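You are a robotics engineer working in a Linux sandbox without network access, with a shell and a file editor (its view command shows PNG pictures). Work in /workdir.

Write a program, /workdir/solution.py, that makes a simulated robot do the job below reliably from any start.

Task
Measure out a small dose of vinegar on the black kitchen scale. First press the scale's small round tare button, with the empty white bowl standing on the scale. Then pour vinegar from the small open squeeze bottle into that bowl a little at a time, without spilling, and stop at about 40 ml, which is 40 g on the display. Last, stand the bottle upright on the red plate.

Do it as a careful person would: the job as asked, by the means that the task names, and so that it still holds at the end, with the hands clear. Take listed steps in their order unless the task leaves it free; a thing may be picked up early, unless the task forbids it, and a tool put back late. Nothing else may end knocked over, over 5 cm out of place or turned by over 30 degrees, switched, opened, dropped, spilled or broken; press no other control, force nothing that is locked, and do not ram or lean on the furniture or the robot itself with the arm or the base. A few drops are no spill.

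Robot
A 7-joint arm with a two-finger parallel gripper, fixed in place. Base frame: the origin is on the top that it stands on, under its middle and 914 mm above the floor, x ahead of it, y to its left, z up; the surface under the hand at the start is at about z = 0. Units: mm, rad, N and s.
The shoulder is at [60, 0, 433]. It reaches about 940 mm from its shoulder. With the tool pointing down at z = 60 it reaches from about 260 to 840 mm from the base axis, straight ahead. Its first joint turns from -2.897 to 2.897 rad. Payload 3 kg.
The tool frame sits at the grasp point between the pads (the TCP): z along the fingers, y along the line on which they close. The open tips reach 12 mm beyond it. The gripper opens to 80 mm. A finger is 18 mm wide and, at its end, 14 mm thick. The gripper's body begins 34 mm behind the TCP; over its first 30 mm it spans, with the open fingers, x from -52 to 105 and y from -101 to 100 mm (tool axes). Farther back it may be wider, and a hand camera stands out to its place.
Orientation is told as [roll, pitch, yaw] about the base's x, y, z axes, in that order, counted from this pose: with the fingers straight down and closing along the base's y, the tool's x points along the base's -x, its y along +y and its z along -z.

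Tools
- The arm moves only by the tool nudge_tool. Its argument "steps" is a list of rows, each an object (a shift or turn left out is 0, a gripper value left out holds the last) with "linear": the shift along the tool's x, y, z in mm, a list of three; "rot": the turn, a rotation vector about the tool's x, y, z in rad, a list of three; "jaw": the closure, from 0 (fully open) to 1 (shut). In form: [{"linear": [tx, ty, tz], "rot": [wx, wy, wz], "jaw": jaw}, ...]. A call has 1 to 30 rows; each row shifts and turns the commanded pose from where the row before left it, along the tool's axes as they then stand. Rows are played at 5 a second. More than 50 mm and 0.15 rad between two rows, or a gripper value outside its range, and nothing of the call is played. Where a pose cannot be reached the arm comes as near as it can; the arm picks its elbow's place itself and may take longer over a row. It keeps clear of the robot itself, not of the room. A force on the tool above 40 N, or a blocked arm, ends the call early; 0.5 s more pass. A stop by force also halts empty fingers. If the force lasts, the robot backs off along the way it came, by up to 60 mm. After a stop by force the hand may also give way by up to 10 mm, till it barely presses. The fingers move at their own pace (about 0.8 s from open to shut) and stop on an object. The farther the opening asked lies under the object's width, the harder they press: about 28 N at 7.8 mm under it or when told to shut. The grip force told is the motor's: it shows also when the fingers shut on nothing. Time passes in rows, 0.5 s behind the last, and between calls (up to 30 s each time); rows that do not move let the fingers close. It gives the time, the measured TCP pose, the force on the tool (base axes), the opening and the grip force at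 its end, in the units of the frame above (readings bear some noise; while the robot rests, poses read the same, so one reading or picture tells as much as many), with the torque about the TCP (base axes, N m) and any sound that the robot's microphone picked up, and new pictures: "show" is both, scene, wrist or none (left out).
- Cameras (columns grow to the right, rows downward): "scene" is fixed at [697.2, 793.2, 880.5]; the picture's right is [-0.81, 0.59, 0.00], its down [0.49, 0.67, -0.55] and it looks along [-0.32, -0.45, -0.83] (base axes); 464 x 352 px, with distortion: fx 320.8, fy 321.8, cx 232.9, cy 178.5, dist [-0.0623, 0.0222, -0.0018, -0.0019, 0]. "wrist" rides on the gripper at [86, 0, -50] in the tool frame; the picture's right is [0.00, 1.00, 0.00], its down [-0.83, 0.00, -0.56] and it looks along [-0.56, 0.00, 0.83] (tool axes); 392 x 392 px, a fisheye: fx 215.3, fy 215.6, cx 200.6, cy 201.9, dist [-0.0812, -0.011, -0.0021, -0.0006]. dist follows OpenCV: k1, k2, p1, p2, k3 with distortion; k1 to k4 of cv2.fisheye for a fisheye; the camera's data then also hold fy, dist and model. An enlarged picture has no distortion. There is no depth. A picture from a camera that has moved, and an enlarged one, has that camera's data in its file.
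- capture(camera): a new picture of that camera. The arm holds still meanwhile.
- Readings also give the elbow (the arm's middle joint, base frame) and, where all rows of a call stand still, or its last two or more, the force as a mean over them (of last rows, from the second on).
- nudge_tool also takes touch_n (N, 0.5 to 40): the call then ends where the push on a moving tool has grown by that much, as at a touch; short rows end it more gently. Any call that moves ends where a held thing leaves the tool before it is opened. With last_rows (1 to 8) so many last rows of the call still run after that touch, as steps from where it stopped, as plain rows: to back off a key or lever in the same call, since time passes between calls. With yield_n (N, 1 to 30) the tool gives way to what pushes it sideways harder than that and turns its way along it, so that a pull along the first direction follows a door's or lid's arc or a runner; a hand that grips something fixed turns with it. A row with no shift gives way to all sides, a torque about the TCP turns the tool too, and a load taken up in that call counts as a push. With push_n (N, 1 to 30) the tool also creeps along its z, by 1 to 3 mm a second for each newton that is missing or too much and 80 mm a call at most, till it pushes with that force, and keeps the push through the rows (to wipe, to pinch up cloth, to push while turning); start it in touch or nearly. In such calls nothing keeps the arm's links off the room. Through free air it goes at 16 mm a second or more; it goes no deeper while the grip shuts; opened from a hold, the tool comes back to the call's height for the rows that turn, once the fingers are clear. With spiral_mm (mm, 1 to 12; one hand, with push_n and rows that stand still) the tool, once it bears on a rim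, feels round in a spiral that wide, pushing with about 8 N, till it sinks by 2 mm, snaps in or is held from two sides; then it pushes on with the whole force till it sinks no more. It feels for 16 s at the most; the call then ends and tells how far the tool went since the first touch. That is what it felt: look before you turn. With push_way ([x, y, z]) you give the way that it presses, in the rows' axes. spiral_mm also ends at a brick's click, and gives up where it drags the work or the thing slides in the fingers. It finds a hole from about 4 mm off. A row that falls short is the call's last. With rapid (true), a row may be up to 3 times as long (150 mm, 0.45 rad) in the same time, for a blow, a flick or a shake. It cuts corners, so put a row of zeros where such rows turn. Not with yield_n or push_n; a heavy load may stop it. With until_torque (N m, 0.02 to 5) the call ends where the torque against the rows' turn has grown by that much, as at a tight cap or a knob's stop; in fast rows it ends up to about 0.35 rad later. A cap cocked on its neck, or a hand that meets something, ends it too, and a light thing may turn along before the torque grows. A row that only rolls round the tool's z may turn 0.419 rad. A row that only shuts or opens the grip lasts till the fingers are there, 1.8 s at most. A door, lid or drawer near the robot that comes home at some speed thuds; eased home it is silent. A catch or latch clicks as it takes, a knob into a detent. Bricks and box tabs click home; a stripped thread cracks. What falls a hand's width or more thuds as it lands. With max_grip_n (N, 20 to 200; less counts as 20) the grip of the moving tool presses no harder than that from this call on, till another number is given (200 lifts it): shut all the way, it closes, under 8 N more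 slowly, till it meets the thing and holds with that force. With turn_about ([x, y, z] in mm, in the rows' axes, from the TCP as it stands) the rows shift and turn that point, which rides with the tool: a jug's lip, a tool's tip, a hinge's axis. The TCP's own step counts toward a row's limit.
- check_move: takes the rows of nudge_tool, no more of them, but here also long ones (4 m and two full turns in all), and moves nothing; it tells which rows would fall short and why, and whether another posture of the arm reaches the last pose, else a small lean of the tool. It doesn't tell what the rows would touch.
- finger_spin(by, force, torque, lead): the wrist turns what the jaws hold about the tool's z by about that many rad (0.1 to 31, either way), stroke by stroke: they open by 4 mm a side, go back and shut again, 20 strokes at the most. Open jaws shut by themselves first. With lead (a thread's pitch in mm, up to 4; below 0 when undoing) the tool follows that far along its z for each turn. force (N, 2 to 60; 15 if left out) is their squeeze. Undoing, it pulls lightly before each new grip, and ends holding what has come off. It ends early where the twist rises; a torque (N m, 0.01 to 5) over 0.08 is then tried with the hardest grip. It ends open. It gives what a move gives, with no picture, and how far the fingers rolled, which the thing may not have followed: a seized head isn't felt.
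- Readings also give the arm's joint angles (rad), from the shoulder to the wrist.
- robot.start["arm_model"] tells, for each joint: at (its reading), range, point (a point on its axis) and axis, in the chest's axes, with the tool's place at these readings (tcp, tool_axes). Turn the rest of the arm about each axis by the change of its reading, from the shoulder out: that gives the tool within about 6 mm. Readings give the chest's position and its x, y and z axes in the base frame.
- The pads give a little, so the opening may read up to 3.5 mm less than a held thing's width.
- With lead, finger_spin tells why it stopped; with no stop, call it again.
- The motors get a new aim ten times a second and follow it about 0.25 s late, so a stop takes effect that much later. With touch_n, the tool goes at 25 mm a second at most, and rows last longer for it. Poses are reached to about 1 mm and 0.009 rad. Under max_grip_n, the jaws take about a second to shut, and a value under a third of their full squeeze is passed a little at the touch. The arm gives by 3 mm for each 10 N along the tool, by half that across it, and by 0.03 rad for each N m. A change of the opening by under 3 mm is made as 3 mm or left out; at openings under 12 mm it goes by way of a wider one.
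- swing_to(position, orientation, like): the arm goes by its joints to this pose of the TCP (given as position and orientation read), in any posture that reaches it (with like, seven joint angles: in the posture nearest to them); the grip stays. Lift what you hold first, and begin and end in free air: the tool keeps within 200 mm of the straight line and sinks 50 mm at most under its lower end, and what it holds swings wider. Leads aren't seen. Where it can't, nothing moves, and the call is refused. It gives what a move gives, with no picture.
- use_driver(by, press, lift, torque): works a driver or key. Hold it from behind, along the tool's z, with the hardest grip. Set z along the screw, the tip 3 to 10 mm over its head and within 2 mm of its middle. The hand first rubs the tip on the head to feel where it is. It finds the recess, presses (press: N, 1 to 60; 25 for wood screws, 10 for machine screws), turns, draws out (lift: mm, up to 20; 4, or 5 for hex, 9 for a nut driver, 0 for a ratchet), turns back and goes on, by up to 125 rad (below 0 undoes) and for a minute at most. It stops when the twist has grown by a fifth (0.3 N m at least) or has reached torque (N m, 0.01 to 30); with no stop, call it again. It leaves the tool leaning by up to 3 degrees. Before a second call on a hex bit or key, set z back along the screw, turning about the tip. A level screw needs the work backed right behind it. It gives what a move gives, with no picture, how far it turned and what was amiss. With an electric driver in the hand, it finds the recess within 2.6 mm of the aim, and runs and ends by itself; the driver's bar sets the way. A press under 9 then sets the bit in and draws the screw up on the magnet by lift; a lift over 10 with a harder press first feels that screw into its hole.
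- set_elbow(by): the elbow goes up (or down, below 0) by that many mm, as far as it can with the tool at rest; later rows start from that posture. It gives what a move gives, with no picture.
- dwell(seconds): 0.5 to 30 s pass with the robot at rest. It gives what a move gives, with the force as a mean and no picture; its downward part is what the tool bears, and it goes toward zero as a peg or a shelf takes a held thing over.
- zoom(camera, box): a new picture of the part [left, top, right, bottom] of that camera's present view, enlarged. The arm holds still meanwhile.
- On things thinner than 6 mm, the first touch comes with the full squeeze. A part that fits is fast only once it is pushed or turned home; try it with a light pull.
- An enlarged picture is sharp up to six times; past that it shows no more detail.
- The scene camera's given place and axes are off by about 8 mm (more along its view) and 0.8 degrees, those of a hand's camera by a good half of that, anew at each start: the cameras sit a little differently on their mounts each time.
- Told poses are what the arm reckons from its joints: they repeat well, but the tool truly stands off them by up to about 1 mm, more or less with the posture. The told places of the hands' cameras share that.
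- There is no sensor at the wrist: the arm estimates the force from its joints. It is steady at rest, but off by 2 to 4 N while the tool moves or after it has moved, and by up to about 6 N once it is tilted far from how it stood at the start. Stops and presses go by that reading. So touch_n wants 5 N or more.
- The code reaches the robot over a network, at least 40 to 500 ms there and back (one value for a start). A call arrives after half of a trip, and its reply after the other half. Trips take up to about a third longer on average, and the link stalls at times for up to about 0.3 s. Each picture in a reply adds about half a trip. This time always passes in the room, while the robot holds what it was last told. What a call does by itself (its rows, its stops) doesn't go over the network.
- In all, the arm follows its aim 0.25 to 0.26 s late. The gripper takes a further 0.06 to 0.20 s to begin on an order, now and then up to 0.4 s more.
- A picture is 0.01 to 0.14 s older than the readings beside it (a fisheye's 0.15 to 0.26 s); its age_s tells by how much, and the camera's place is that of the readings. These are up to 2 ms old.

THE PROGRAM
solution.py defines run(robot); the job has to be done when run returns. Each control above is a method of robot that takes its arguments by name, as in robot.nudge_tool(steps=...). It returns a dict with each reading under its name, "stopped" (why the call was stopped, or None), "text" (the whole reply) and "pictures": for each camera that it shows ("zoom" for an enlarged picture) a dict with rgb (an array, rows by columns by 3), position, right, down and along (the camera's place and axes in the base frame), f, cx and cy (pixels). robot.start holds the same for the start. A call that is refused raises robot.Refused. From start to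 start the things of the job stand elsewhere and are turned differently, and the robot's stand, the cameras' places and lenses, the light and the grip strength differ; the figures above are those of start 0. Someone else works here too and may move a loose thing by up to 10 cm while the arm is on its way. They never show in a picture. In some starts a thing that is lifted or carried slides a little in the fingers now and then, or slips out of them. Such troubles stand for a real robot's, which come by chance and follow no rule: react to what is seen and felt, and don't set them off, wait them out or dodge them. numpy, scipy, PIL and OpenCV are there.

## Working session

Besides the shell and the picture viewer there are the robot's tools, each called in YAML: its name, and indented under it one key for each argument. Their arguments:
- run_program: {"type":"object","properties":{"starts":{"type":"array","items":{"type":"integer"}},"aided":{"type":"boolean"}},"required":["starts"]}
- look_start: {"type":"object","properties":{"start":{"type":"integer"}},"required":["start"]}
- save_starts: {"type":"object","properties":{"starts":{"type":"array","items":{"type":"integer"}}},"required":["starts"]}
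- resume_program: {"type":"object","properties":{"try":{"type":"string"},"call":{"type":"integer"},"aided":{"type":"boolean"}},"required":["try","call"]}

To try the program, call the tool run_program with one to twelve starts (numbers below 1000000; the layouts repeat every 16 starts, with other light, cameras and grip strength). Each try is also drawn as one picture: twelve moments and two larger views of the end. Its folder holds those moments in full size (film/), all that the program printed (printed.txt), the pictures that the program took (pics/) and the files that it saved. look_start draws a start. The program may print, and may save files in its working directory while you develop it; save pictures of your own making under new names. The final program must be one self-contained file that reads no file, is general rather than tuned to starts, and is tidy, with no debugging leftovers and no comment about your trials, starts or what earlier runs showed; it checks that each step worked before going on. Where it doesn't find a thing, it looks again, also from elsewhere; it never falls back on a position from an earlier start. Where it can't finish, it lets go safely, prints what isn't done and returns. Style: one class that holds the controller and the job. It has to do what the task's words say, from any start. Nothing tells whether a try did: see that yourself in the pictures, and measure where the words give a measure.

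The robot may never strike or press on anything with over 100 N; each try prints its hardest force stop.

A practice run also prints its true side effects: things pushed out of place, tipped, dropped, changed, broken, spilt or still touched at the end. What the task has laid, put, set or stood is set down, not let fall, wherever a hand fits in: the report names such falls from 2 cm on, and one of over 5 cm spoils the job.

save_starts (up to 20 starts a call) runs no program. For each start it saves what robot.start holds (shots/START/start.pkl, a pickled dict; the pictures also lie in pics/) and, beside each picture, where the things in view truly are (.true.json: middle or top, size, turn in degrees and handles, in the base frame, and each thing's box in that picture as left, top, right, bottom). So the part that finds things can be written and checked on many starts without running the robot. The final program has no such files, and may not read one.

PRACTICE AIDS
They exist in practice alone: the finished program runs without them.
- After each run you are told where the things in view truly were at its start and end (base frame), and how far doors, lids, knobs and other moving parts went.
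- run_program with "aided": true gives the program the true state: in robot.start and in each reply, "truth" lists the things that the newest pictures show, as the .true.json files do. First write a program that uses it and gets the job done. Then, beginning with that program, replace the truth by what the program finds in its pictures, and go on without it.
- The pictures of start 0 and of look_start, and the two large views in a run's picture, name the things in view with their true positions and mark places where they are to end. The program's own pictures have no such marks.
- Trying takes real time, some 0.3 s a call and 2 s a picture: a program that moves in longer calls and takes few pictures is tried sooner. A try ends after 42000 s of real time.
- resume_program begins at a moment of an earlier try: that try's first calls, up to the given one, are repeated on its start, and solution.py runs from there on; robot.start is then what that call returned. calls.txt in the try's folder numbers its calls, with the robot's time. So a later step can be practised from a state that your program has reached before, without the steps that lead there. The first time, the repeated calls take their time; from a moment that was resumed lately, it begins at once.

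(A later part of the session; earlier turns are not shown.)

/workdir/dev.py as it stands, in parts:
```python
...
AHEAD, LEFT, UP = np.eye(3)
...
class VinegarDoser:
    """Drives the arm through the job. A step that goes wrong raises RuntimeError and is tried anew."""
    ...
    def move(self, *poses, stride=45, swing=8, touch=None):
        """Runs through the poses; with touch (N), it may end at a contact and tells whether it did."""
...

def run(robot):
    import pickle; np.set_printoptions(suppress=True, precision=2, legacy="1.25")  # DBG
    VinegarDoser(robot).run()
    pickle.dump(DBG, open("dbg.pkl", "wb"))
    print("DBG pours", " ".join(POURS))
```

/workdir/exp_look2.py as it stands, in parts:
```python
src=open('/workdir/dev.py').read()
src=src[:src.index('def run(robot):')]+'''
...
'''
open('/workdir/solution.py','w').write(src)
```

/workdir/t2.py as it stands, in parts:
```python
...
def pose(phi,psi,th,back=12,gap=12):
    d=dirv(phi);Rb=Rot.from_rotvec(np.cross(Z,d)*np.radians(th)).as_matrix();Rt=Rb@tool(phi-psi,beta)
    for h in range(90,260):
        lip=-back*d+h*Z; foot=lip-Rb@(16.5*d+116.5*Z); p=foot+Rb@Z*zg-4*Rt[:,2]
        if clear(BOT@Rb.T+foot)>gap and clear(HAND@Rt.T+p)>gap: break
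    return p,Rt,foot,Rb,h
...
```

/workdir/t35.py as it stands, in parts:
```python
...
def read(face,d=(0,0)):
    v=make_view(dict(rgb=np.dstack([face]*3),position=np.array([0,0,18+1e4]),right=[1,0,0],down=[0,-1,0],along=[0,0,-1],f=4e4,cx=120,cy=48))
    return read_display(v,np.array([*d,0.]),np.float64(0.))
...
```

run_program:
  starts: [104,105,106,107,108,109,110,111]

```text
start 104: the program ran to its end; ended at 213 s after 175 calls; force stops 0; side effects: none; picture: runs/027_start104/film.png
truly, at the start (base frame, mm): kitchen scale tare button middle [631.0, 628.0, 19.0], slid to -0.0 (shut 0.0, open 2.0); vinegar squeeze bottle middle [449.0, 357.0, 58.0], turned -98.0 degrees; small white bowl middle [517.0, 655.0, 46.0], turned 45.0 degrees; red side plate middle [236.0, 494.0, 14.0], turned 156.0 degrees; kitchen tongs middle [-140.0, 524.0, 98.0], turned 45.0 degrees; kitchen tongs arm middle [-162.0, 537.0, 98.0], turned to -0.0 degrees (shut 0.0, open 7.0); upper sheet pan middle [-285.0, 507.0, 79.0], turned 45.0 degrees; chicken cutlet middle [-231.0, 604.0, 75.0]; lower sheet pan middle [-285.0, 507.0, 72.0], turned 45.0 degrees; chicken cutlet middle [-319.0, 402.0, 74.0]; chicken cutlet middle [-298.0, 524.0, 74.0]; walnut chopping board middle [-192.0, 617.0, 29.0], turned 46.0 degrees
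truly, at the end (base frame, mm): kitchen scale tare button middle [631.0, 628.0, 19.0], slid to -0.0 (shut 0.0, open 2.0); vinegar squeeze bottle middle [239.0, 492.0, 63.0], turned -76.0 degrees; small white bowl middle [517.0, 655.0, 46.0], turned 45.0 degrees; red side plate middle [236.0, 494.0, 14.0], turned 156.0 degrees; dial middle [325.0, 721.0, 48.0], turned to 0.0 degrees (shut 0.0, open 355.0); kitchen scale middle [530.0, 643.0, 9.0], turned 49.0 degrees; kitchen timer middle [325.0, 721.0, 17.0], turned 35.0 degrees
truly, parts that move: kitchen scale tare button slides from 0 (shut) to 2 (open) mm: -0 at the start, -0 to 1.4 on the way, -0 at the end; kitchen tongs arm turns from 0 (shut) to 7 (open) degrees: -0 at the start, -0 to -0 on the way, -0 at the end; dial turns from 0 (shut) to 355 (open) degrees: 0 at the start, 0 to 0 on the way, 0 at the end; pan unit top drawer slides from 0 (shut) to 460 (open) mm: 0 at the start, 0 to 0 on the way, 0 at the end; induction plate heat dial turns from 210 (shut) to 0 (open) degrees: 210 at the start, 210 to 210 on the way, 210 at the end
DBG plate [216. 504.   0.] [0.99]
DBG bottle scene 24 0.48 [430.5 369.    0. ]
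DBG bottle scene 24 0.25 [173.5 899.1   0. ]
DBG bottle scene 24 0.16 [310.4 475.6   0. ]
DBG bottle scene 24 0.17 [342.8 643.9   0. ]
DBG scale 0.72 0.58 [0.92, 0.29] [516. 648.   0.] [593.  584.4   0. ] 47.6
DBG display 1.0 [596.4 583.6   0. ] 49.1 0.9700000000000001
DBG display 1.0 [597.5 586.3   0. ] 49.1 0.9700000000000001
DBG display 1.0 [596.8 586.6   0. ] 48.4 0.9700000000000001
DBG calib [  2.65   0.28  -6.73  -0.14   0.17  -0.14 596.46 585.47  48.84] 0.27 0.52
DBG bowl 0.72 [521.16 651.74   0.  ]
DBG bottle wrist 30 0.58 [450.4 354.8   0. ]
DBG room -50 147
DBG press [ 0.4  0.1 -2.7] click [-0.6, -1.9, 1.9]
The scale is tared.
DBG bottle wrist 30 0.63 [450.  356.2   0. ]
DBG plate 0.76 [240. 490.   0.]
DBG bottle wrist 30 0.58 [450.4 356.6   0. ]
DBG bottle wrist 3 0.54 [449.6 358.9   0. ]
DBG grip 70 48.2 25.4
DBG bowl 0.82 [519.66 652.24   0.  ]
DBG held 0.65 [ 45.8 -10.2   0.8  84.1] 47.3 119.3
DBG held 0.72 [ 42.4 -10.2   0.8  89. ] 47.2 145.6
DBG sight plate 0.78 [237. 495.   0.]
DBG sight plate 0.76 [234. 495.   0.]
DBG held 0.72 [ 43.9 -10.2   0.   98.8] 47.0 198.6
DBG set down [ 0.3 -1.2 -2.5]
DBG bottle wrist 30 0.76 [240.  491.2   5. ]
DBG sight plate 0.85 [237. 494.   0.]
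Done: 40 g are in the bowl and the bottle stands on the plate.
DBG pours 92.0/10 90.0/10 92.0/18 94.0/23 92.0/28 93.6/34 94.0/37 94.3/40

start 105: the program ran to its end; ended at 229 s after 155 calls; force stops 0; side effects: none; picture: runs/027_start105/film.png
truly, at the start (base frame, mm): kitchen scale tare button middle [631.0, 629.0, 19.0], slid to -0.0 (shut 0.0, open 2.0); vinegar squeeze bottle middle [334.0, 371.0, 58.0], turned 67.0 degrees; small white bowl middle [517.0, 655.0, 46.0], turned 45.0 degrees; red side plate middle [291.0, 538.0, 14.0], turned 54.0 degrees
truly, at the end (base frame, mm): kitchen scale tare button middle [631.0, 629.0, 19.0], slid to -0.0 (shut 0.0, open 2.0); vinegar squeeze bottle middle [292.0, 540.0, 63.0], turned 79.0 degrees; small white bowl middle [517.0, 655.0, 46.0], turned 45.0 degrees; red side plate middle [291.0, 538.0, 14.0], turned 54.0 degrees; kitchen scale middle [530.0, 644.0, 9.0], turned 49.0 degrees; dial middle [325.0, 721.0, 48.0], turned to 0.0 degrees (shut 0.0, open 355.0); kitchen timer middle [325.0, 721.0, 17.0], turned 35.0 degrees
truly, parts that move: kitchen scale tare button slides from 0 (shut) to 2 (open) mm: -0 at the start, -0 to 1.5 on the way, -0 at the end; dial turns from 0 (shut) to 355 (open) degrees: 0 at the start, 0 to 0 on the way, 0 at the end; induction plate heat dial turns from 210 (shut) to 0 (open) degrees: 210 at the start, 210 to 210 on the way, 210 at the end
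DBG plate [300. 532.   0.] [0.98]
DBG bottle scene 24 0.72 [340.2 361.9   0. ]
DBG scale 0.8 0.72 [0.92, 0.32] [512. 652.   0.] [591.  581.9   0. ] 47.6
DBG display 0.98 [591.4 584.1   0. ] 49.1 1.0
DBG display 0.99 [598.5 583.8   0. ] 48.4 1.0
DBG display 0.99 [598.5 590.1   0. ] 49.0 1.03
DBG calib [ -6.28  -0.29   2.21  -0.07  -0.04   0.01 594.8  587.73  48.89] 0.11 0.23
DBG bowl 0.71 [518.43 654.42   0.  ]
DBG bottle wrist 30 0.82 [332.8 371.2   0. ]
DBG room -50 235
DBG press [ 1.1  0.8 -2.4] click [2.1, 0.5, 2.3]
The scale is tared.
DBG bottle wrist 30 0.82 [332.4 372.    0. ]
DBG plate 0.72 [291. 538.   0.]
DBG bottle wrist 30 0.77 [333.5 372.8   0. ]
DBG bottle wrist 3 0.72 [333.9 371.6   0. ]
DBG grip 70 49.6 26.0
DBG bowl 0.82 [519.43 654.92   0.  ]
DBG sight plate 0.76 [290. 540.   0.]
DBG sight plate 0.76 [289. 541.   0.]
DBG set down [0.1 0.9 0.2]
DBG bottle wrist 30 0.77 [290.  541.1   5. ]
DBG sight plate 0.83 [290. 539.   0.]
Done: 41 g are in the bowl and the bottle stands on the plate.
DBG pours 84.0/3 86.0/7 88.0/18 90.0/26 92.0/34 92.4/38 92.7/41

start 106: the program ran to its end; ended at 219 s after 160 calls; force stops 0; side effects: none; picture: runs/027_start106/film.png
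truly, at the start (base frame, mm): kitchen scale tare button middle [561.0, 558.0, 19.0], slid to -0.0 (shut 0.0, open 2.0); vinegar squeeze bottle middle [458.0, 370.0, 58.0], turned 90.0 degrees; small white bowl middle [446.0, 584.0, 46.0], turned 45.0 degrees; red side plate middle [258.0, 392.0, 14.0], turned -57.0 degrees; lid middle [152.0, 803.0, 264.0], turned 45.0 degrees; dial middle [255.0, 650.0, 48.0], turned to 0.0 degrees (shut 0.0, open 355.0); kitchen timer middle [255.0, 650.0, 17.0], turned 35.0 degrees
truly, at the end (base frame, mm): kitchen scale tare button middle [561.0, 558.0, 19.0], slid to -0.0 (shut 0.0, open 2.0); vinegar squeeze bottle middle [257.0, 394.0, 63.0], turned 106.0 degrees; small white bowl middle [446.0, 584.0, 46.0], turned 45.0 degrees; red side plate middle [258.0, 392.0, 14.0], turned -57.0 degrees; kitchen scale middle [460.0, 573.0, 9.0], turned 49.0 degrees; dial middle [255.0, 650.0, 48.0], turned to 0.0 degrees (shut 0.0, open 355.0); kitchen timer middle [255.0, 650.0, 17.0], turned 35.0 degrees
truly, parts that move: kitchen scale tare button slides from 0 (shut) to 2 (open) mm: -0 at the start, -0 to 2 on the way, -0 at the end; dial turns from 0 (shut) to 355 (open) degrees: 0 at the start, 0 to 0 on the way, 0 at the end; pan unit top drawer slides from 0 (shut) to 460 (open) mm: 0 at the start, 0 to 0 on the way, 0 at the end; induction plate heat dial turns from 210 (shut) to 0 (open) degrees: 210 at the start, 210 to 210 on the way, 210 at the end
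DBG plate [280. 376.   0.] [0.96]
DBG bottle scene 24 0.79 [484.4 356.8   0. ]
DBG scale 0.75 0.68 [0.92, 0.32] [444. 580.   0.] [521.5 516.4   0. ] 47.6
DBG display 1.0 [522.3 517.5   0. ] 48.4 0.9700000000000001
DBG display 1.0 [524.5 513.4   0. ] 49.1 0.9700000000000001
DBG display 1.0 [527.9 514.5   0. ] 49.1 0.9700000000000001
DBG calib [  1.86  -3.43  -3.99  -0.1   -0.03  -0.01 525.5  516.48  48.78] 0.13 0.22
DBG bowl 0.73 [449.77 582.34   0.  ]
DBG bottle wrist 30 0.7 [459.6 370.6   0. ]
DBG room -50 30
DBG press [ 0.3  0.8 -3.5] click [1.0, -4.1, 6.3]
DBG move [567. 513. 169.] 5.0 0.6  [0.66, 0.819, 0.188, 1.635, -1.051, 0.578, -1.625] [1.2, 0.8, -0.8]
The scale is tared.
DBG bottle wrist 30 0.74 [459.2 370.2   0. ]
DBG plate 0.91 [262. 392.   0.]
DBG bottle wrist 30 0.69 [459.2 370.6   0. ]
DBG bottle wrist 3 0.55 [457.8 373.6   0. ]
DBG grip 70 49.4 30.3
DBG move [461. 366. 193.] 38.6 0.2 stopped in row 8: the held thing left the tool; th [-0.361, 0.85, 0.923, 2.253, 0.553, 0.37, -2.128] [2.0, -0.1, -0.2]
Trouble: the bottle has left the fingers
DBG bottle wrist 30 0.75 [467.1 367.6   0. ]
DBG plate 0.91 [262. 392.   0.]
DBG bottle wrist 30 0.65 [467.9 365.    0. ]
DBG bottle wrist 3 0.57 [466.  369.1   0. ]
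DBG grip 70 49.6 29.7
DBG held 0.68 [48.4 -9.1  0.4 83. ] 49.1 96.0
DBG bowl 0.83 [447.77 583.84   0.  ]
DBG sight plate 0.98 [257. 395.   0.]
DBG sight plate 0.77 [256. 395.   0.]
DBG set down [-0.7  1.   0.3]
DBG bottle wrist 30 0.75 [257.4 393.9   5. ]
DBG sight plate 0.85 [259. 391.   0.]
Done: 39 g are in the bowl and the bottle stands on the plate.
DBG pours 86.0/8 88.0/17 90.0/25 92.0/35 92.3/39

start 107: the program ran to its end; ended at 190 s after 144 calls; force stops 0; side effects: none; picture: runs/027_start107/film.png
truly, at the start (base frame, mm): kitchen scale tare button middle [561.0, 558.0, 19.0], slid to -0.0 (shut 0.0, open 2.0); vinegar squeeze bottle middle [397.0, 276.0, 58.0], turned 155.0 degrees; small white bowl middle [446.0, 584.0, 46.0], turned 45.0 degrees; red side plate middle [291.0, 404.0, 14.0], turned -64.0 degrees; kitchen scale middle [460.0, 573.0, 9.0], turned 49.0 degrees; dial middle [255.0, 650.0, 48.0], turned to 0.0 degrees (shut 0.0, open 355.0)
truly, at the end (base frame, mm): kitchen scale tare button middle [561.0, 558.0, 19.0], slid to -0.0 (shut 0.0, open 2.0); vinegar squeeze bottle middle [291.0, 406.0, 63.0], turned 172.0 degrees; small white bowl middle [446.0, 584.0, 46.0], turned 45.0 degrees; red side plate middle [291.0, 404.0, 14.0], turned -64.0 degrees; kitchen scale middle [460.0, 573.0, 9.0], turned 49.0 degrees; dial middle [255.0, 650.0, 48.0], turned to 0.0 degrees (shut 0.0, open 355.0); kitchen timer middle [255.0, 650.0, 17.0], turned 35.0 degrees
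truly, parts that move: kitchen scale tare button slides from 0 (shut) to 2 (open) mm: -0 at the start, -0 to 1 on the way, -0 at the end; dial turns from 0 (shut) to 355 (open) degrees: 0 at the start, 0 to 0 on the way, 0 at the end; pan unit top drawer slides from 0 (shut) to 460 (open) mm: 0 at the start, 0 to 0 on the way, 0 at the end; induction plate heat dial turns from 210 (shut) to 0 (open) degrees: 210 at the start, 210 to 210 on the way, 210 at the end
DBG plate [296. 408.   0.] [0.97]
DBG bottle scene 24 0.86 [403.2 279.2   0. ]
DBG scale 0.68 0.57 [0.87, 0.34] [452. 588.   0.] [533.5 515.4   0. ] 47.6
DBG display 0.99 [530.5 518.4   0. ] 49.0 1.06
DBG display 0.99 [523.8 522.9   0. ] 49.0 1.06
DBG display 0.99 [520.4 516.9   0. ] 49.0 1.03
DBG calib [ -2.2    2.06   8.43  -0.11   0.21  -0.14 525.5  516.71  49.08] 0.18 0.33
DBG bowl 0.74 [450.41 583.65   0.  ]
DBG bottle wrist 30 0.76 [398. 277.   0.]
DBG room -50 142
DBG press [ 0.5 -0.3 -3. ] click [-0.9, -3.1, 3.4]
The scale is tared.
DBG bottle wrist 30 0.74 [398.  276.2   0. ]
DBG plate 0.73 [295. 403.   0.]
DBG bottle wrist 30 0.69 [397.2 277.4   0. ]
DBG bottle wrist 3 0.57 [397.6 276.2   0. ]
DBG grip 70 48.9 27.6
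DBG bowl 0.8 [449.41 581.65   0.  ]
DBG sight plate 0.85 [292. 406.   0.]
DBG sight plate 0.74 [291. 407.   0.]
DBG set down [-0.3  0.   0.3]
DBG bottle wrist 30 0.7 [290.9 406.8   5. ]
DBG sight plate 0.85 [292. 405.   0.]
Done: 39 g are in the bowl and the bottle stands on the plate.
DBG pours 86.0/9 88.0/17 90.0/27 91.8/35 92.1/39

start 108: the program ran to its end; ended at 202 s after 148 calls; force stops 0; side effects: none; picture: runs/027_start108/film.png
truly, at the start (base frame, mm): kitchen scale tare button middle [631.0, 628.0, 19.0], slid to -0.0 (shut 0.0, open 2.0); vinegar squeeze bottle middle [497.0, 364.0, 58.0], turned -6.0 degrees; small white bowl middle [517.0, 655.0, 46.0], turned 45.0 degrees; red side plate middle [318.0, 474.0, 14.0], turned -72.0 degrees; kitchen tongs middle [-140.0, 524.0, 98.0], turned 45.0 degrees; kitchen tongs arm middle [-162.0, 537.0, 98.0], turned to -0.0 degrees (shut 0.0, open 7.0); chicken cutlet middle [-231.0, 604.0, 75.0]; upper sheet pan middle [-285.0, 507.0, 79.0], turned 45.0 degrees; lower sheet pan middle [-285.0, 507.0, 72.0], turned 45.0 degrees; chicken cutlet middle [-298.0, 524.0, 74.0]; chicken cutlet middle [-319.0, 402.0, 74.0]; walnut chopping board middle [-192.0, 617.0, 29.0], turned 46.0 degrees
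truly, at the end (base frame, mm): kitchen scale tare button middle [631.0, 629.0, 19.0], slid to -0.0 (shut 0.0, open 2.0); vinegar squeeze bottle middle [318.0, 473.0, 63.0], turned 16.0 degrees; small white bowl middle [517.0, 655.0, 46.0], turned 45.0 degrees; red side plate middle [318.0, 474.0, 14.0], turned -72.0 degrees; kitchen scale middle [530.0, 643.0, 9.0], turned 49.0 degrees; dial middle [325.0, 721.0, 48.0], turned to 0.0 degrees (shut 0.0, open 355.0); kitchen timer middle [325.0, 721.0, 17.0], turned 35.0 degrees
truly, parts that move: kitchen scale tare button slides from 0 (shut) to 2 (open) mm: -0 at the start, -0 to 1.6 on the way, -0 at the end; kitchen tongs arm turns from 0 (shut) to 7 (open) degrees: -0 at the start, -0 to -0 on the way, -0 at the end; dial turns from 0 (shut) to 355 (open) degrees: 0 at the start, 0 to 0 on the way, 0 at the end; pan unit top drawer slides from 0 (shut) to 460 (open) mm: 0 at the start, 0 to 0 on the way, 0 at the end; induction plate heat dial turns from 210 (shut) to 0 (open) degrees: 210 at the start, 210 to 210 on the way, 210 at the end
DBG plate [304. 492.   0.] [0.94]
DBG bottle scene 24 0.83 [484.4 380.    0. ]
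DBG scale 0.61 0.74 [0.92, 0.35] [512. 652.   0.] [593.4 587.    0. ] 48.4
DBG display 0.99 [592.7 588.5   0. ] 49.1 1.0
DBG display 0.99 [594.2 583.6   0. ] 49.1 1.0
DBG display 0.99 [597.9 584.    0. ] 49.1 1.0
DBG calib [ -0.34  -3.81   0.22  -0.2   -0.07   0.04 595.64 586.66  48.97] 0.16 0.32
DBG bowl 0.72 [519.17 653.24   0.  ]
DBG bottle wrist 30 0.67 [497.9 363.1   0. ]
DBG room -50 112
DBG press [ 0.3  1.6 -2.5] click [-1.5, -1.7, -0.2]
The scale is tared.
DBG bottle wrist 30 0.69 [497.9 363.5   0. ]
DBG plate 0.86 [321. 471.   0.]
DBG bottle wrist 30 0.7 [497.5 364.6   0. ]
DBG bottle wrist 3 0.49 [496.  367.6   0. ]
DBG grip 70 48.8 25.0
DBG bowl 0.86 [519.17 654.24   0.  ]
DBG sight plate 0.87 [317. 475.   0.]
DBG sight plate 0.74 [316. 477.   0.]
DBG set down [ 0.9 -0.4 -0.4]
DBG bottle wrist 30 0.72 [318.1 472.4   5. ]
DBG sight plate 0.85 [318. 474.   0.]
Done: 40 g are in the bowl and the bottle stands on the plate.
DBG pours 84.0/5 86.0/9 88.0/18 90.0/26 92.0/36 92.3/40

start 109: the program ran to its end; ended at 178 s after 146 calls; force stops 1, the hardest at 58 N; side effects: none; picture: runs/027_start109/film.png
truly, at the start (base frame, mm): kitchen scale tare button middle [791.0, -2.0, 19.0], slid to -0.0 (shut 0.0, open 2.0); vinegar squeeze bottle middle [447.0, -64.0, 58.0], turned 51.0 degrees; small white bowl middle [729.0, 98.0, 46.0], turned 0.0 degrees; red side plate middle [500.0, 124.0, 14.0], turned 102.0 degrees
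truly, at the end (base frame, mm): kitchen scale tare button middle [791.0, -2.0, 19.0], slid to -0.0 (shut 0.0, open 2.0); vinegar squeeze bottle middle [500.0, 121.0, 63.0], turned 76.0 degrees; small white bowl middle [729.0, 98.0, 46.0], turned 0.0 degrees; red side plate middle [500.0, 124.0, 14.0], turned 102.0 degrees; kitchen scale middle [730.0, 80.0, 9.0], turned 4.0 degrees; dial middle [640.0, 280.0, 48.0], turned to 0.0 degrees (shut 0.0, open 355.0); kitchen timer middle [640.0, 280.0, 17.0], turned -10.0 degrees
truly, parts that move: kitchen scale tare button slides from 0 (shut) to 2 (open) mm: -0 at the start, -0 to 1.8 on the way, -0 at the end; dial turns from 0 (shut) to 355 (open) degrees: 0 at the start, 0 to 0 on the way, 0 at the end; pan unit top drawer slides from 0 (shut) to 460 (open) mm: 0 at the start, 0 to 0 on the way, 0 at the end; induction plate heat dial turns from 210 (shut) to 0 (open) degrees: 210 at the start, 210 to 210 on the way, 210 at the end
DBG plate [512. 124.   0.] [0.98]
DBG bottle scene 24 0.73 [462.1 -61.4   0. ]
DBG scale 0.77 0.71 [0.93, 0.33] [724.  96.   0.] [735.   -6.7   0. ] 3.1
DBG display 0.99 [735.  -6.   0.] 3.8 1.0
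DBG display 1.0 [736.5  -6.4   0. ] 3.8 1.0
DBG display 0.99 [737.2  -4.9   0. ] 3.8 1.0
DBG calib [ -0.3    0.44  -1.18   0.     0.    -0.02 736.05  -5.3    4.08] 0.06 0.13
DBG bowl 0.72 [729.01  95.44   0.  ]
DBG bottle wrist 30 0.74 [448.2 -62.1   0. ]
DBG room -50 169
DBG press [ 0.4  0.4 -4.3] click [0.2, 0.8, 2.3]
The scale is tared.
DBG bottle wrist 30 0.71 [447.9 -63.2   0. ]
DBG plate 0.69 [501. 123.   0.]
DBG bottle wrist 30 0.69 [447.9 -63.2   0. ]
DBG bottle wrist 3 0.52 [448.6 -60.6   0. ]
DBG grip 70 49.0 29.9
DBG bowl 0.82 [729.51  96.94   0.  ]
DBG held 0.72 [44.2 -3.9  0.8 84.5] 49.0 75.8
DBG sight plate 0.78 [501. 126.   0.]
DBG sight plate 0.75 [501. 128.   0.]
DBG set down [ 0.   0.4 -0.4]
DBG bottle wrist 30 0.72 [500.6 121.5   5. ]
DBG sight plate 0.84 [502. 125.   0.]
Done: 41 g are in the bowl and the bottle stands on the plate.
DBG pours 82.0/7 84.0/17 86.0/23 88.0/33 88.6/38 88.9/41

start 110: the program ran to its end; ended at 177 s after 149 calls; force stops 0; side effects: none; picture: runs/027_start110/film.png
truly, at the start (base frame, mm): kitchen scale tare button middle [631.0, 628.0, 19.0], slid to -0.0 (shut 0.0, open 2.0); vinegar squeeze bottle middle [350.0, 407.0, 58.0], turned -121.0 degrees; small white bowl middle [517.0, 655.0, 46.0], turned 45.0 degrees; red side plate middle [211.0, 349.0, 14.0], turned -132.0 degrees
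truly, at the end (base frame, mm): kitchen scale tare button middle [631.0, 629.0, 19.0], slid to -0.0 (shut 0.0, open 2.0); vinegar squeeze bottle middle [211.0, 347.0, 63.0], turned -115.0 degrees; small white bowl middle [517.0, 655.0, 46.0], turned 45.0 degrees; red side plate middle [211.0, 349.0, 14.0], turned -132.0 degrees
truly, parts that move: kitchen scale tare button slides from 0 (shut) to 2 (open) mm: -0 at the start, -0 to 1.1 on the way, -0 at the end; dial turns from 0 (shut) to 355 (open) degrees: 0 at the start, 0 to 0 on the way, 0 at the end; pan unit top drawer slides from 0 (shut) to 460 (open) mm: 0 at the start, 0 to 0 on the way, 0 at the end; induction plate heat dial turns from 210 (shut) to 0 (open) degrees: 210 at the start, 210 to 210 on the way, 210 at the end; kitchen tongs arm turns from 0 (shut) to 7 (open) degrees: -0 at the start, -0 to -0 on the way, -0 at the end
DBG plate [204. 328.   0.] [0.97]
DBG bottle scene 24 0.24 [ 29.5 806.5   0. ]
DBG bottle scene 24 0.2 [-16.9 533.6   0. ]
DBG bottle scene 24 0.18 [-17.5 887.2   0. ]
DBG bottle scene 24 0.45 [346.6 387.6   0. ]
DBG bottle scene 24 0.21 [ 41.  608.2   0. ]
DBG scale 0.54 0.72 [0.9, 0.34] [520. 648.   0.] [598.  578.9   0. ] 47.6
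DBG display 1.0 [596.5 580.8   0. ] 49.0 1.03
DBG display 1.0 [603.3 589.    0. ] 49.0 1.03
DBG display 1.0 [596.5 595.    0. ] 49.0 1.03
DBG calib [ -7.53   5.03   4.63  -0.06  -0.11  -0.03 596.13 587.82  48.99] 0.15 0.29
DBG bowl 0.72 [519.64 654.38   0.  ]
DBG bottle wrist 30 0.67 [351.1 405.6   0. ]
DBG room -50 206
DBG press [ 0.8  1.4 -2.2] click [-0.1, 1.5, 1.9]
The scale is tared.
DBG bottle wrist 30 0.6 [349.6 406.8   0. ]
DBG plate 0.98 [212. 350.   0.]
DBG bottle wrist 30 0.61 [350.  407.1   0. ]
DBG bottle wrist 3 0.54 [348.1 409.4   0. ]
DBG grip 70 48.5 22.5
DBG bowl 0.82 [518.14 654.88   0.  ]
DBG sight plate 0.78 [211. 350.   0.]
DBG sight plate 0.76 [213. 351.   0.]
DBG set down [-0.7 -0.8  1. ]
DBG bottle wrist 30 0.64 [211.  348.1   5. ]
DBG sight plate 0.86 [213. 352.   0.]
Done: 40 g are in the bowl and the bottle stands on the plate.
DBG pours 86.0/10 88.0/18 90.0/28 91.6/34 92.0/37 92.3/40

start 111: the program ran to its end; ended at 188 s after 145 calls; force stops 0; side effects: none; picture: runs/027_start111/film.png
truly, at the start (base frame, mm): vinegar squeeze bottle middle [371.0, 419.0, 58.0], turned 27.0 degrees; small white bowl middle [517.0, 655.0, 46.0], turned 45.0 degrees; red side plate middle [252.0, 281.0, 14.0], turned 163.0 degrees
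truly, at the end (base frame, mm): kitchen scale tare button middle [631.0, 628.0, 19.0], slid to -0.0 (shut 0.0, open 2.0); vinegar squeeze bottle middle [253.0, 283.0, 63.0], turned 25.0 degrees; small white bowl middle [517.0, 655.0, 46.0], turned 45.0 degrees; red side plate middle [252.0, 281.0, 14.0], turned 163.0 degrees
truly, parts that move: dial turns from 0 (shut) to 355 (open) degrees: 0 at the start, 0 to 0 on the way, 0 at the end; kitchen scale tare button slides from 0 (shut) to 2 (open) mm: -0 at the start, -0 to 1 on the way, -0 at the end; induction plate heat dial turns from 210 (shut) to 0 (open) degrees: 210 at the start, 210 to 210 on the way, 210 at the end
DBG plate [248. 292.   0.] [0.99]
DBG bottle scene 24 0.79 [365.4 425.1   0. ]
DBG scale 0.74 0.72 [0.9, 0.33] [516. 652.   0.] [594.5 584.3   0. ] 47.8
DBG display 0.99 [593.8 585.8   0. ] 49.2 1.0
DBG display 0.99 [597.2 580.6   0. ] 48.5 1.0
DBG display 0.99 [600.9 583.6   0. ] 48.5 1.0
DBG calib [ -2.97  -2.93   0.74   0.03   0.05   0.05 597.55 585.19  48.81] 0.07 0.17
DBG bowl 0.74 [521.28 652.49   0.  ]
DBG bottle wrist 30 0.6 [372.1 419.5   0. ]
DBG room -50 182
DBG press [ 1.   1.6 -2.7] click [-1.3, 0.8, 3.7]
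The scale is tared.
DBG bottle wrist 30 0.58 [372.5 418.4   0. ]
DBG plate 0.99 [254. 281.   0.]
DBG bottle wrist 30 0.57 [372.9 418.4   0. ]
DBG bottle wrist 3 0.6 [372.5 419.5   0. ]
DBG grip 70 49.2 28.8
DBG bowl 0.81 [519.78 652.99   0.  ]
DBG sight plate 0.85 [255. 282.   0.]
DBG sight plate 0.76 [252. 282.   0.]
DBG set down [ 0.2 -0.2 -0.4]
DBG bottle wrist 30 0.72 [255.8 282.8   5. ]
DBG sight plate 0.84 [255. 282.   0.]
Done: 40 g are in the bowl and the bottle stands on the plate.
DBG pours 86.0/9 88.0/18 90.0/26 92.0/35 92.3/40
```

```bash
cd /workdir && sed -n 18,48p runs/027_start109/calls.txt | tr '\n' ';'; echo; tail -16 runs/027_start109/calls.txt | tr '\n' ';'; grep -l "" runs/027_start109/* 2>/dev/null
```

```text
18 29.3 s zoom;19 29.6 s check_move;20 35.8 s nudge_tool;21 35.8 s zoom;22 39.1 s nudge_tool;23 43.1 s nudge_tool;24 45.5 s nudge_tool;25 47.2 s nudge_tool;26 47.3 s zoom;27 49.5 s dwell;28 49.6 s zoom;29 55.8 s nudge_tool;30 55.9 s zoom;31 56.0 s capture;32 56.2 s check_move;33 57.8 s nudge_tool;34 57.8 s zoom;35 60.3 s nudge_tool;36 60.4 s zoom;37 65.0 s nudge_tool;38 66.8 s nudge_tool;39 69.8 s nudge_tool;40 69.9 s capture;41 75.8 s nudge_tool;42 75.8 s capture;43 76.0 s capture;44 79.2 s nudge_tool;45 83.2 s nudge_tool;46 83.2 s zoom;47 85.4 s dwell;48 85.5 s zoom;
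131 153.6 s zoom;132 157.6 s nudge_tool;133 157.7 s check_move;134 161.5 s nudge_tool;135 161.6 s capture;136 161.7 s capture;137 165.2 s nudge_tool;138 165.3 s capture;139 165.4 s capture;140 169.9 s nudge_tool;141 172.9 s nudge_tool;142 173.8 s nudge_tool;143 175.6 s nudge_tool;144 178.0 s nudge_tool;145 178.1 s zoom;146 178.2 s capture;runs/027_start109/calls.txt
runs/027_start109/dbg.pkl
runs/027_start109/film.png
runs/027_start109/printed.txt
runs/027_start109/solution.py
```

```bash
cd /workdir && cat > exp_press.py <<'EOF'
import sys
stride,force=map(float,sys.argv[1:3])
src=open('/workdir/dev.py').read()
src=src[:src.index('def run(robot):')]+f'''
def run(robot):
    np.set_printoptions(suppress=True, precision=2, legacy="1.25")
    d=VinegarDoser(robot)
    print(robot.start["text"][-300:])
    top,axes=d.aim; position=top-8*UP
    for k in range(6):
        d.move((position - (4 + 0.4 * {force}) * UP, axes), stride={stride}, touch={force})
        print((d.pose[0]-position).round(1), d.readings["contact_force"], d.readings.get("heard"), d.readings["stopped"])
        d.move((top,axes),stride=25)
'''
open('/workdir/solution.py','w').write(src)
EOF
python3 exp_press.py 1.5 8
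```

```text
(no output)
```

resume_program:
  try: "027_start109"
  call: 22

```text
start 109: the program ran to its end; ended at 65 s after 14 calls; force stops 0; side effects: none; picture: runs/028_start109/film.png
truly, at the start (base frame, mm): kitchen scale tare button middle [791.0, -2.0, 19.0], slid to -0.0 (shut 0.0, open 2.0); vinegar squeeze bottle middle [447.0, -64.0, 58.0], turned 51.0 degrees; small white bowl middle [729.0, 98.0, 46.0], turned 0.0 degrees; red side plate middle [500.0, 124.0, 14.0], turned 102.0 degrees
truly, at the end (base frame, mm): kitchen scale tare button middle [791.0, -1.0, 19.0], slid to -0.0 (shut 0.0, open 2.0); vinegar squeeze bottle middle [447.0, -64.0, 58.0], turned 51.0 degrees; small white bowl middle [729.0, 98.0, 46.0], turned 0.0 degrees; red side plate middle [500.0, 124.0, 14.0], turned 102.0 degrees; kitchen scale middle [730.0, 80.0, 9.0], turned 4.0 degrees; dial middle [640.0, 280.0, 48.0], turned to 0.0 degrees (shut 0.0, open 355.0); kitchen timer middle [640.0, 280.0, 17.0], turned -10.0 degrees
truly, parts that move: kitchen scale tare button slides from 0 (shut) to 2 (open) mm: -0 at the start, -0 to 2 on the way, -0 at the end; dial turns from 0 (shut) to 355 (open) degrees: 0 at the start, 0 to 0 on the way, 0 at the end; pan unit top drawer slides from 0 (shut) to 460 (open) mm: 0 at the start, 0 to 0 on the way, 0 at the end
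0.05, -0.08]
finger_gap: 80.0
finger_force: 0.0
joint angles: [-0.145, 1.042, 0.099, 1.548, -1.251, 0.419, -1.452]
elbow: [371.9, -37.1, 521.9]
joints allow a turn about the tool's z of: [4.887, -2.094]
chest position: [0.1, 0.0, 433.1]
chest axes: [[1.0, 0.0, 0.0], [0.0, 1.0, 0.0], [0.0, 0.0, 1.0]]
[ 0.6  0.3 -3.9] [0.7, -0.3, 1.9] click stopped in row 16: the force on the tool changed by as much as was asked; the commanded pose now lies on the row's line, as far along as the tool got
[ 1.4  0.2 -4.4] [-2.5, 1.1, 4.3] click None
[ 0.6  0.8 -4.5] [-1.4, 1.9, 2.8] click None
[ 0.3  0.  -4.3] [-2.7, -0.7, 4.1] click None
[ 0.3 -0.1 -4.1] [-1.0, 0.2, 2.5] click None
[ 0.  -0.3 -4.1] [0.6, 0.4, -0.2] click stopped in row 14: the force on the tool changed by as much as was asked; the commanded pose now lies on the row's line, as far along as the tool got
```

```bash
cd /workdir && cat > exp_null.py <<'EOF'
open('/workdir/solution.py','w').write('''
def run(robot):
    print(robot.start["text"][:420]); print(robot.start["stopped"])
''')
EOF
python3 exp_null.py
```

```text
(no output)
```

resume_program:
  try: "027_start109"
  call: 23

```text
start 109: the program ran to its end; ended at 43 s after 0 calls; force stops 0; side effects: scale tare is still touched; picture: runs/029_start109/film.png
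truly, at the start (base frame, mm): kitchen scale tare button middle [791.0, -2.0, 19.0], slid to -0.0 (shut 0.0, open 2.0); vinegar squeeze bottle middle [447.0, -64.0, 58.0], turned 51.0 degrees; small white bowl middle [729.0, 98.0, 46.0], turned 0.0 degrees; red side plate middle [500.0, 124.0, 14.0], turned 102.0 degrees
truly, at the end (base frame, mm): kitchen scale tare button middle [791.0, -2.0, 17.0], slid to 1.8 (shut 0.0, open 2.0); vinegar squeeze bottle middle [447.0, -64.0, 58.0], turned 51.0 degrees; small white bowl middle [729.0, 98.0, 46.0], turned 0.0 degrees; red side plate middle [500.0, 124.0, 14.0], turned 102.0 degrees; kitchen scale middle [730.0, 80.0, 9.0], turned 4.0 degrees; dial middle [640.0, 280.0, 48.0], turned to 0.0 degrees (shut 0.0, open 355.0); kitchen timer middle [640.0, 280.0, 17.0], turned -10.0 degrees
truly, parts that move: kitchen scale tare button slides from 0 (shut) to 2 (open) mm: -0 at the start, -0 to 1.8 on the way, 1.8 at the end; dial turns from 0 (shut) to 355 (open) degrees: 0 at the start, 0 to 0 on the way, 0 at the end
clock: 43.1
position: [763.7, -36.7, 35.3]
orientation: [0.065, 0.499, 2.498]
contact_force: [0.2, 0.8, 2.3]
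moment: [-0.16, 0.06, -0.04]
finger_gap: 79.9
finger_force: 0.0
joint angles: [-0.141, 1.075, 0.093, 1.522, -1.257, 0.405, -1.445]
elbow: [374.9, -37.1, 510.9]
joints allow a turn about the tool's z of: [4.887, -2.094]
chest position: [0.1, 0.0, 433.1]
chest axes: [[1.0, 0.0, 0.0001], [0.0, 1.0, 0.0], [-0.0001
stopped in row 16: the force on the tool changed by as much as was asked; the commanded pose now lies on the row's line, as far along as the tool got
```

resume_program:
  try: "027_start109"
  call: 141

```text
start 109: the program ran to its end; ended at 173 s after 0 calls; force stops 0; side effects: vinegar squeezer is still touched; picture: runs/030_start109/film.png
truly, at the start (base frame, mm): kitchen scale tare button middle [791.0, -2.0, 19.0], slid to -0.0 (shut 0.0, open 2.0); vinegar squeeze bottle middle [447.0, -64.0, 58.0], turned 51.0 degrees; small white bowl middle [729.0, 98.0, 46.0], turned 0.0 degrees; red side plate middle [500.0, 124.0, 14.0], turned 102.0 degrees
truly, at the end (base frame, mm): kitchen scale tare button middle [791.0, -2.0, 19.0], slid to -0.0 (shut 0.0, open 2.0); vinegar squeeze bottle middle [501.0, 124.0, 65.0], turned 76.0 degrees; small white bowl middle [729.0, 98.0, 46.0], turned 0.0 degrees; red side plate middle [500.0, 124.0, 14.0], turned 102.0 degrees; dial middle [640.0, 280.0, 48.0], turned to 0.0 degrees (shut 0.0, open 355.0); kitchen timer middle [640.0, 280.0, 17.0], turned -10.0 degrees; kitchen scale middle [730.0, 80.0, 9.0], turned 4.0 degrees; frying oil bottle middle [675.0, 460.0, 134.0], turned 0.0 degrees; lid middle [675.0, 460.0, 264.0], turned 0.0 degrees; nozzle cap middle [900.0, 250.0, 23.0], turned 0.0 degrees
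truly, parts that move: kitchen scale tare button slides from 0 (shut) to 2 (open) mm: -0 at the start, -0 to 1.8 on the way, -0 at the end; dial turns from 0 (shut) to 355 (open) degrees: 0 at the start, 0 to 0 on the way, 0 at the end
clock: 172.9
position: [500.1, 122.5, 88.9]
orientation: [-0.003, -0.777, 1.492]
contact_force: [-0.7, 3.5, 2.4]
moment: [-0.34, -0.11, 0.01]
finger_gap: 49.0
finger_force: 29.4
joint angles: [-0.709, 0.791, 0.766, 2.384, 1.058, 0.3, -2.641]
elbow: [299.9, -130.1, 612.9]
joints allow a turn about the tool's z of: [4.887, -2.618]
chest position: [0.1, 0.0, 433.1]
chest axes: [[1.0, 0.0, 0.0], [0.0, 1.0, 0.0], [0.0, 0.
stopped in row 12: the force on the tool changed by as much as was asked; the commanded pose now lies on the row's line, as far along as the tool got
```

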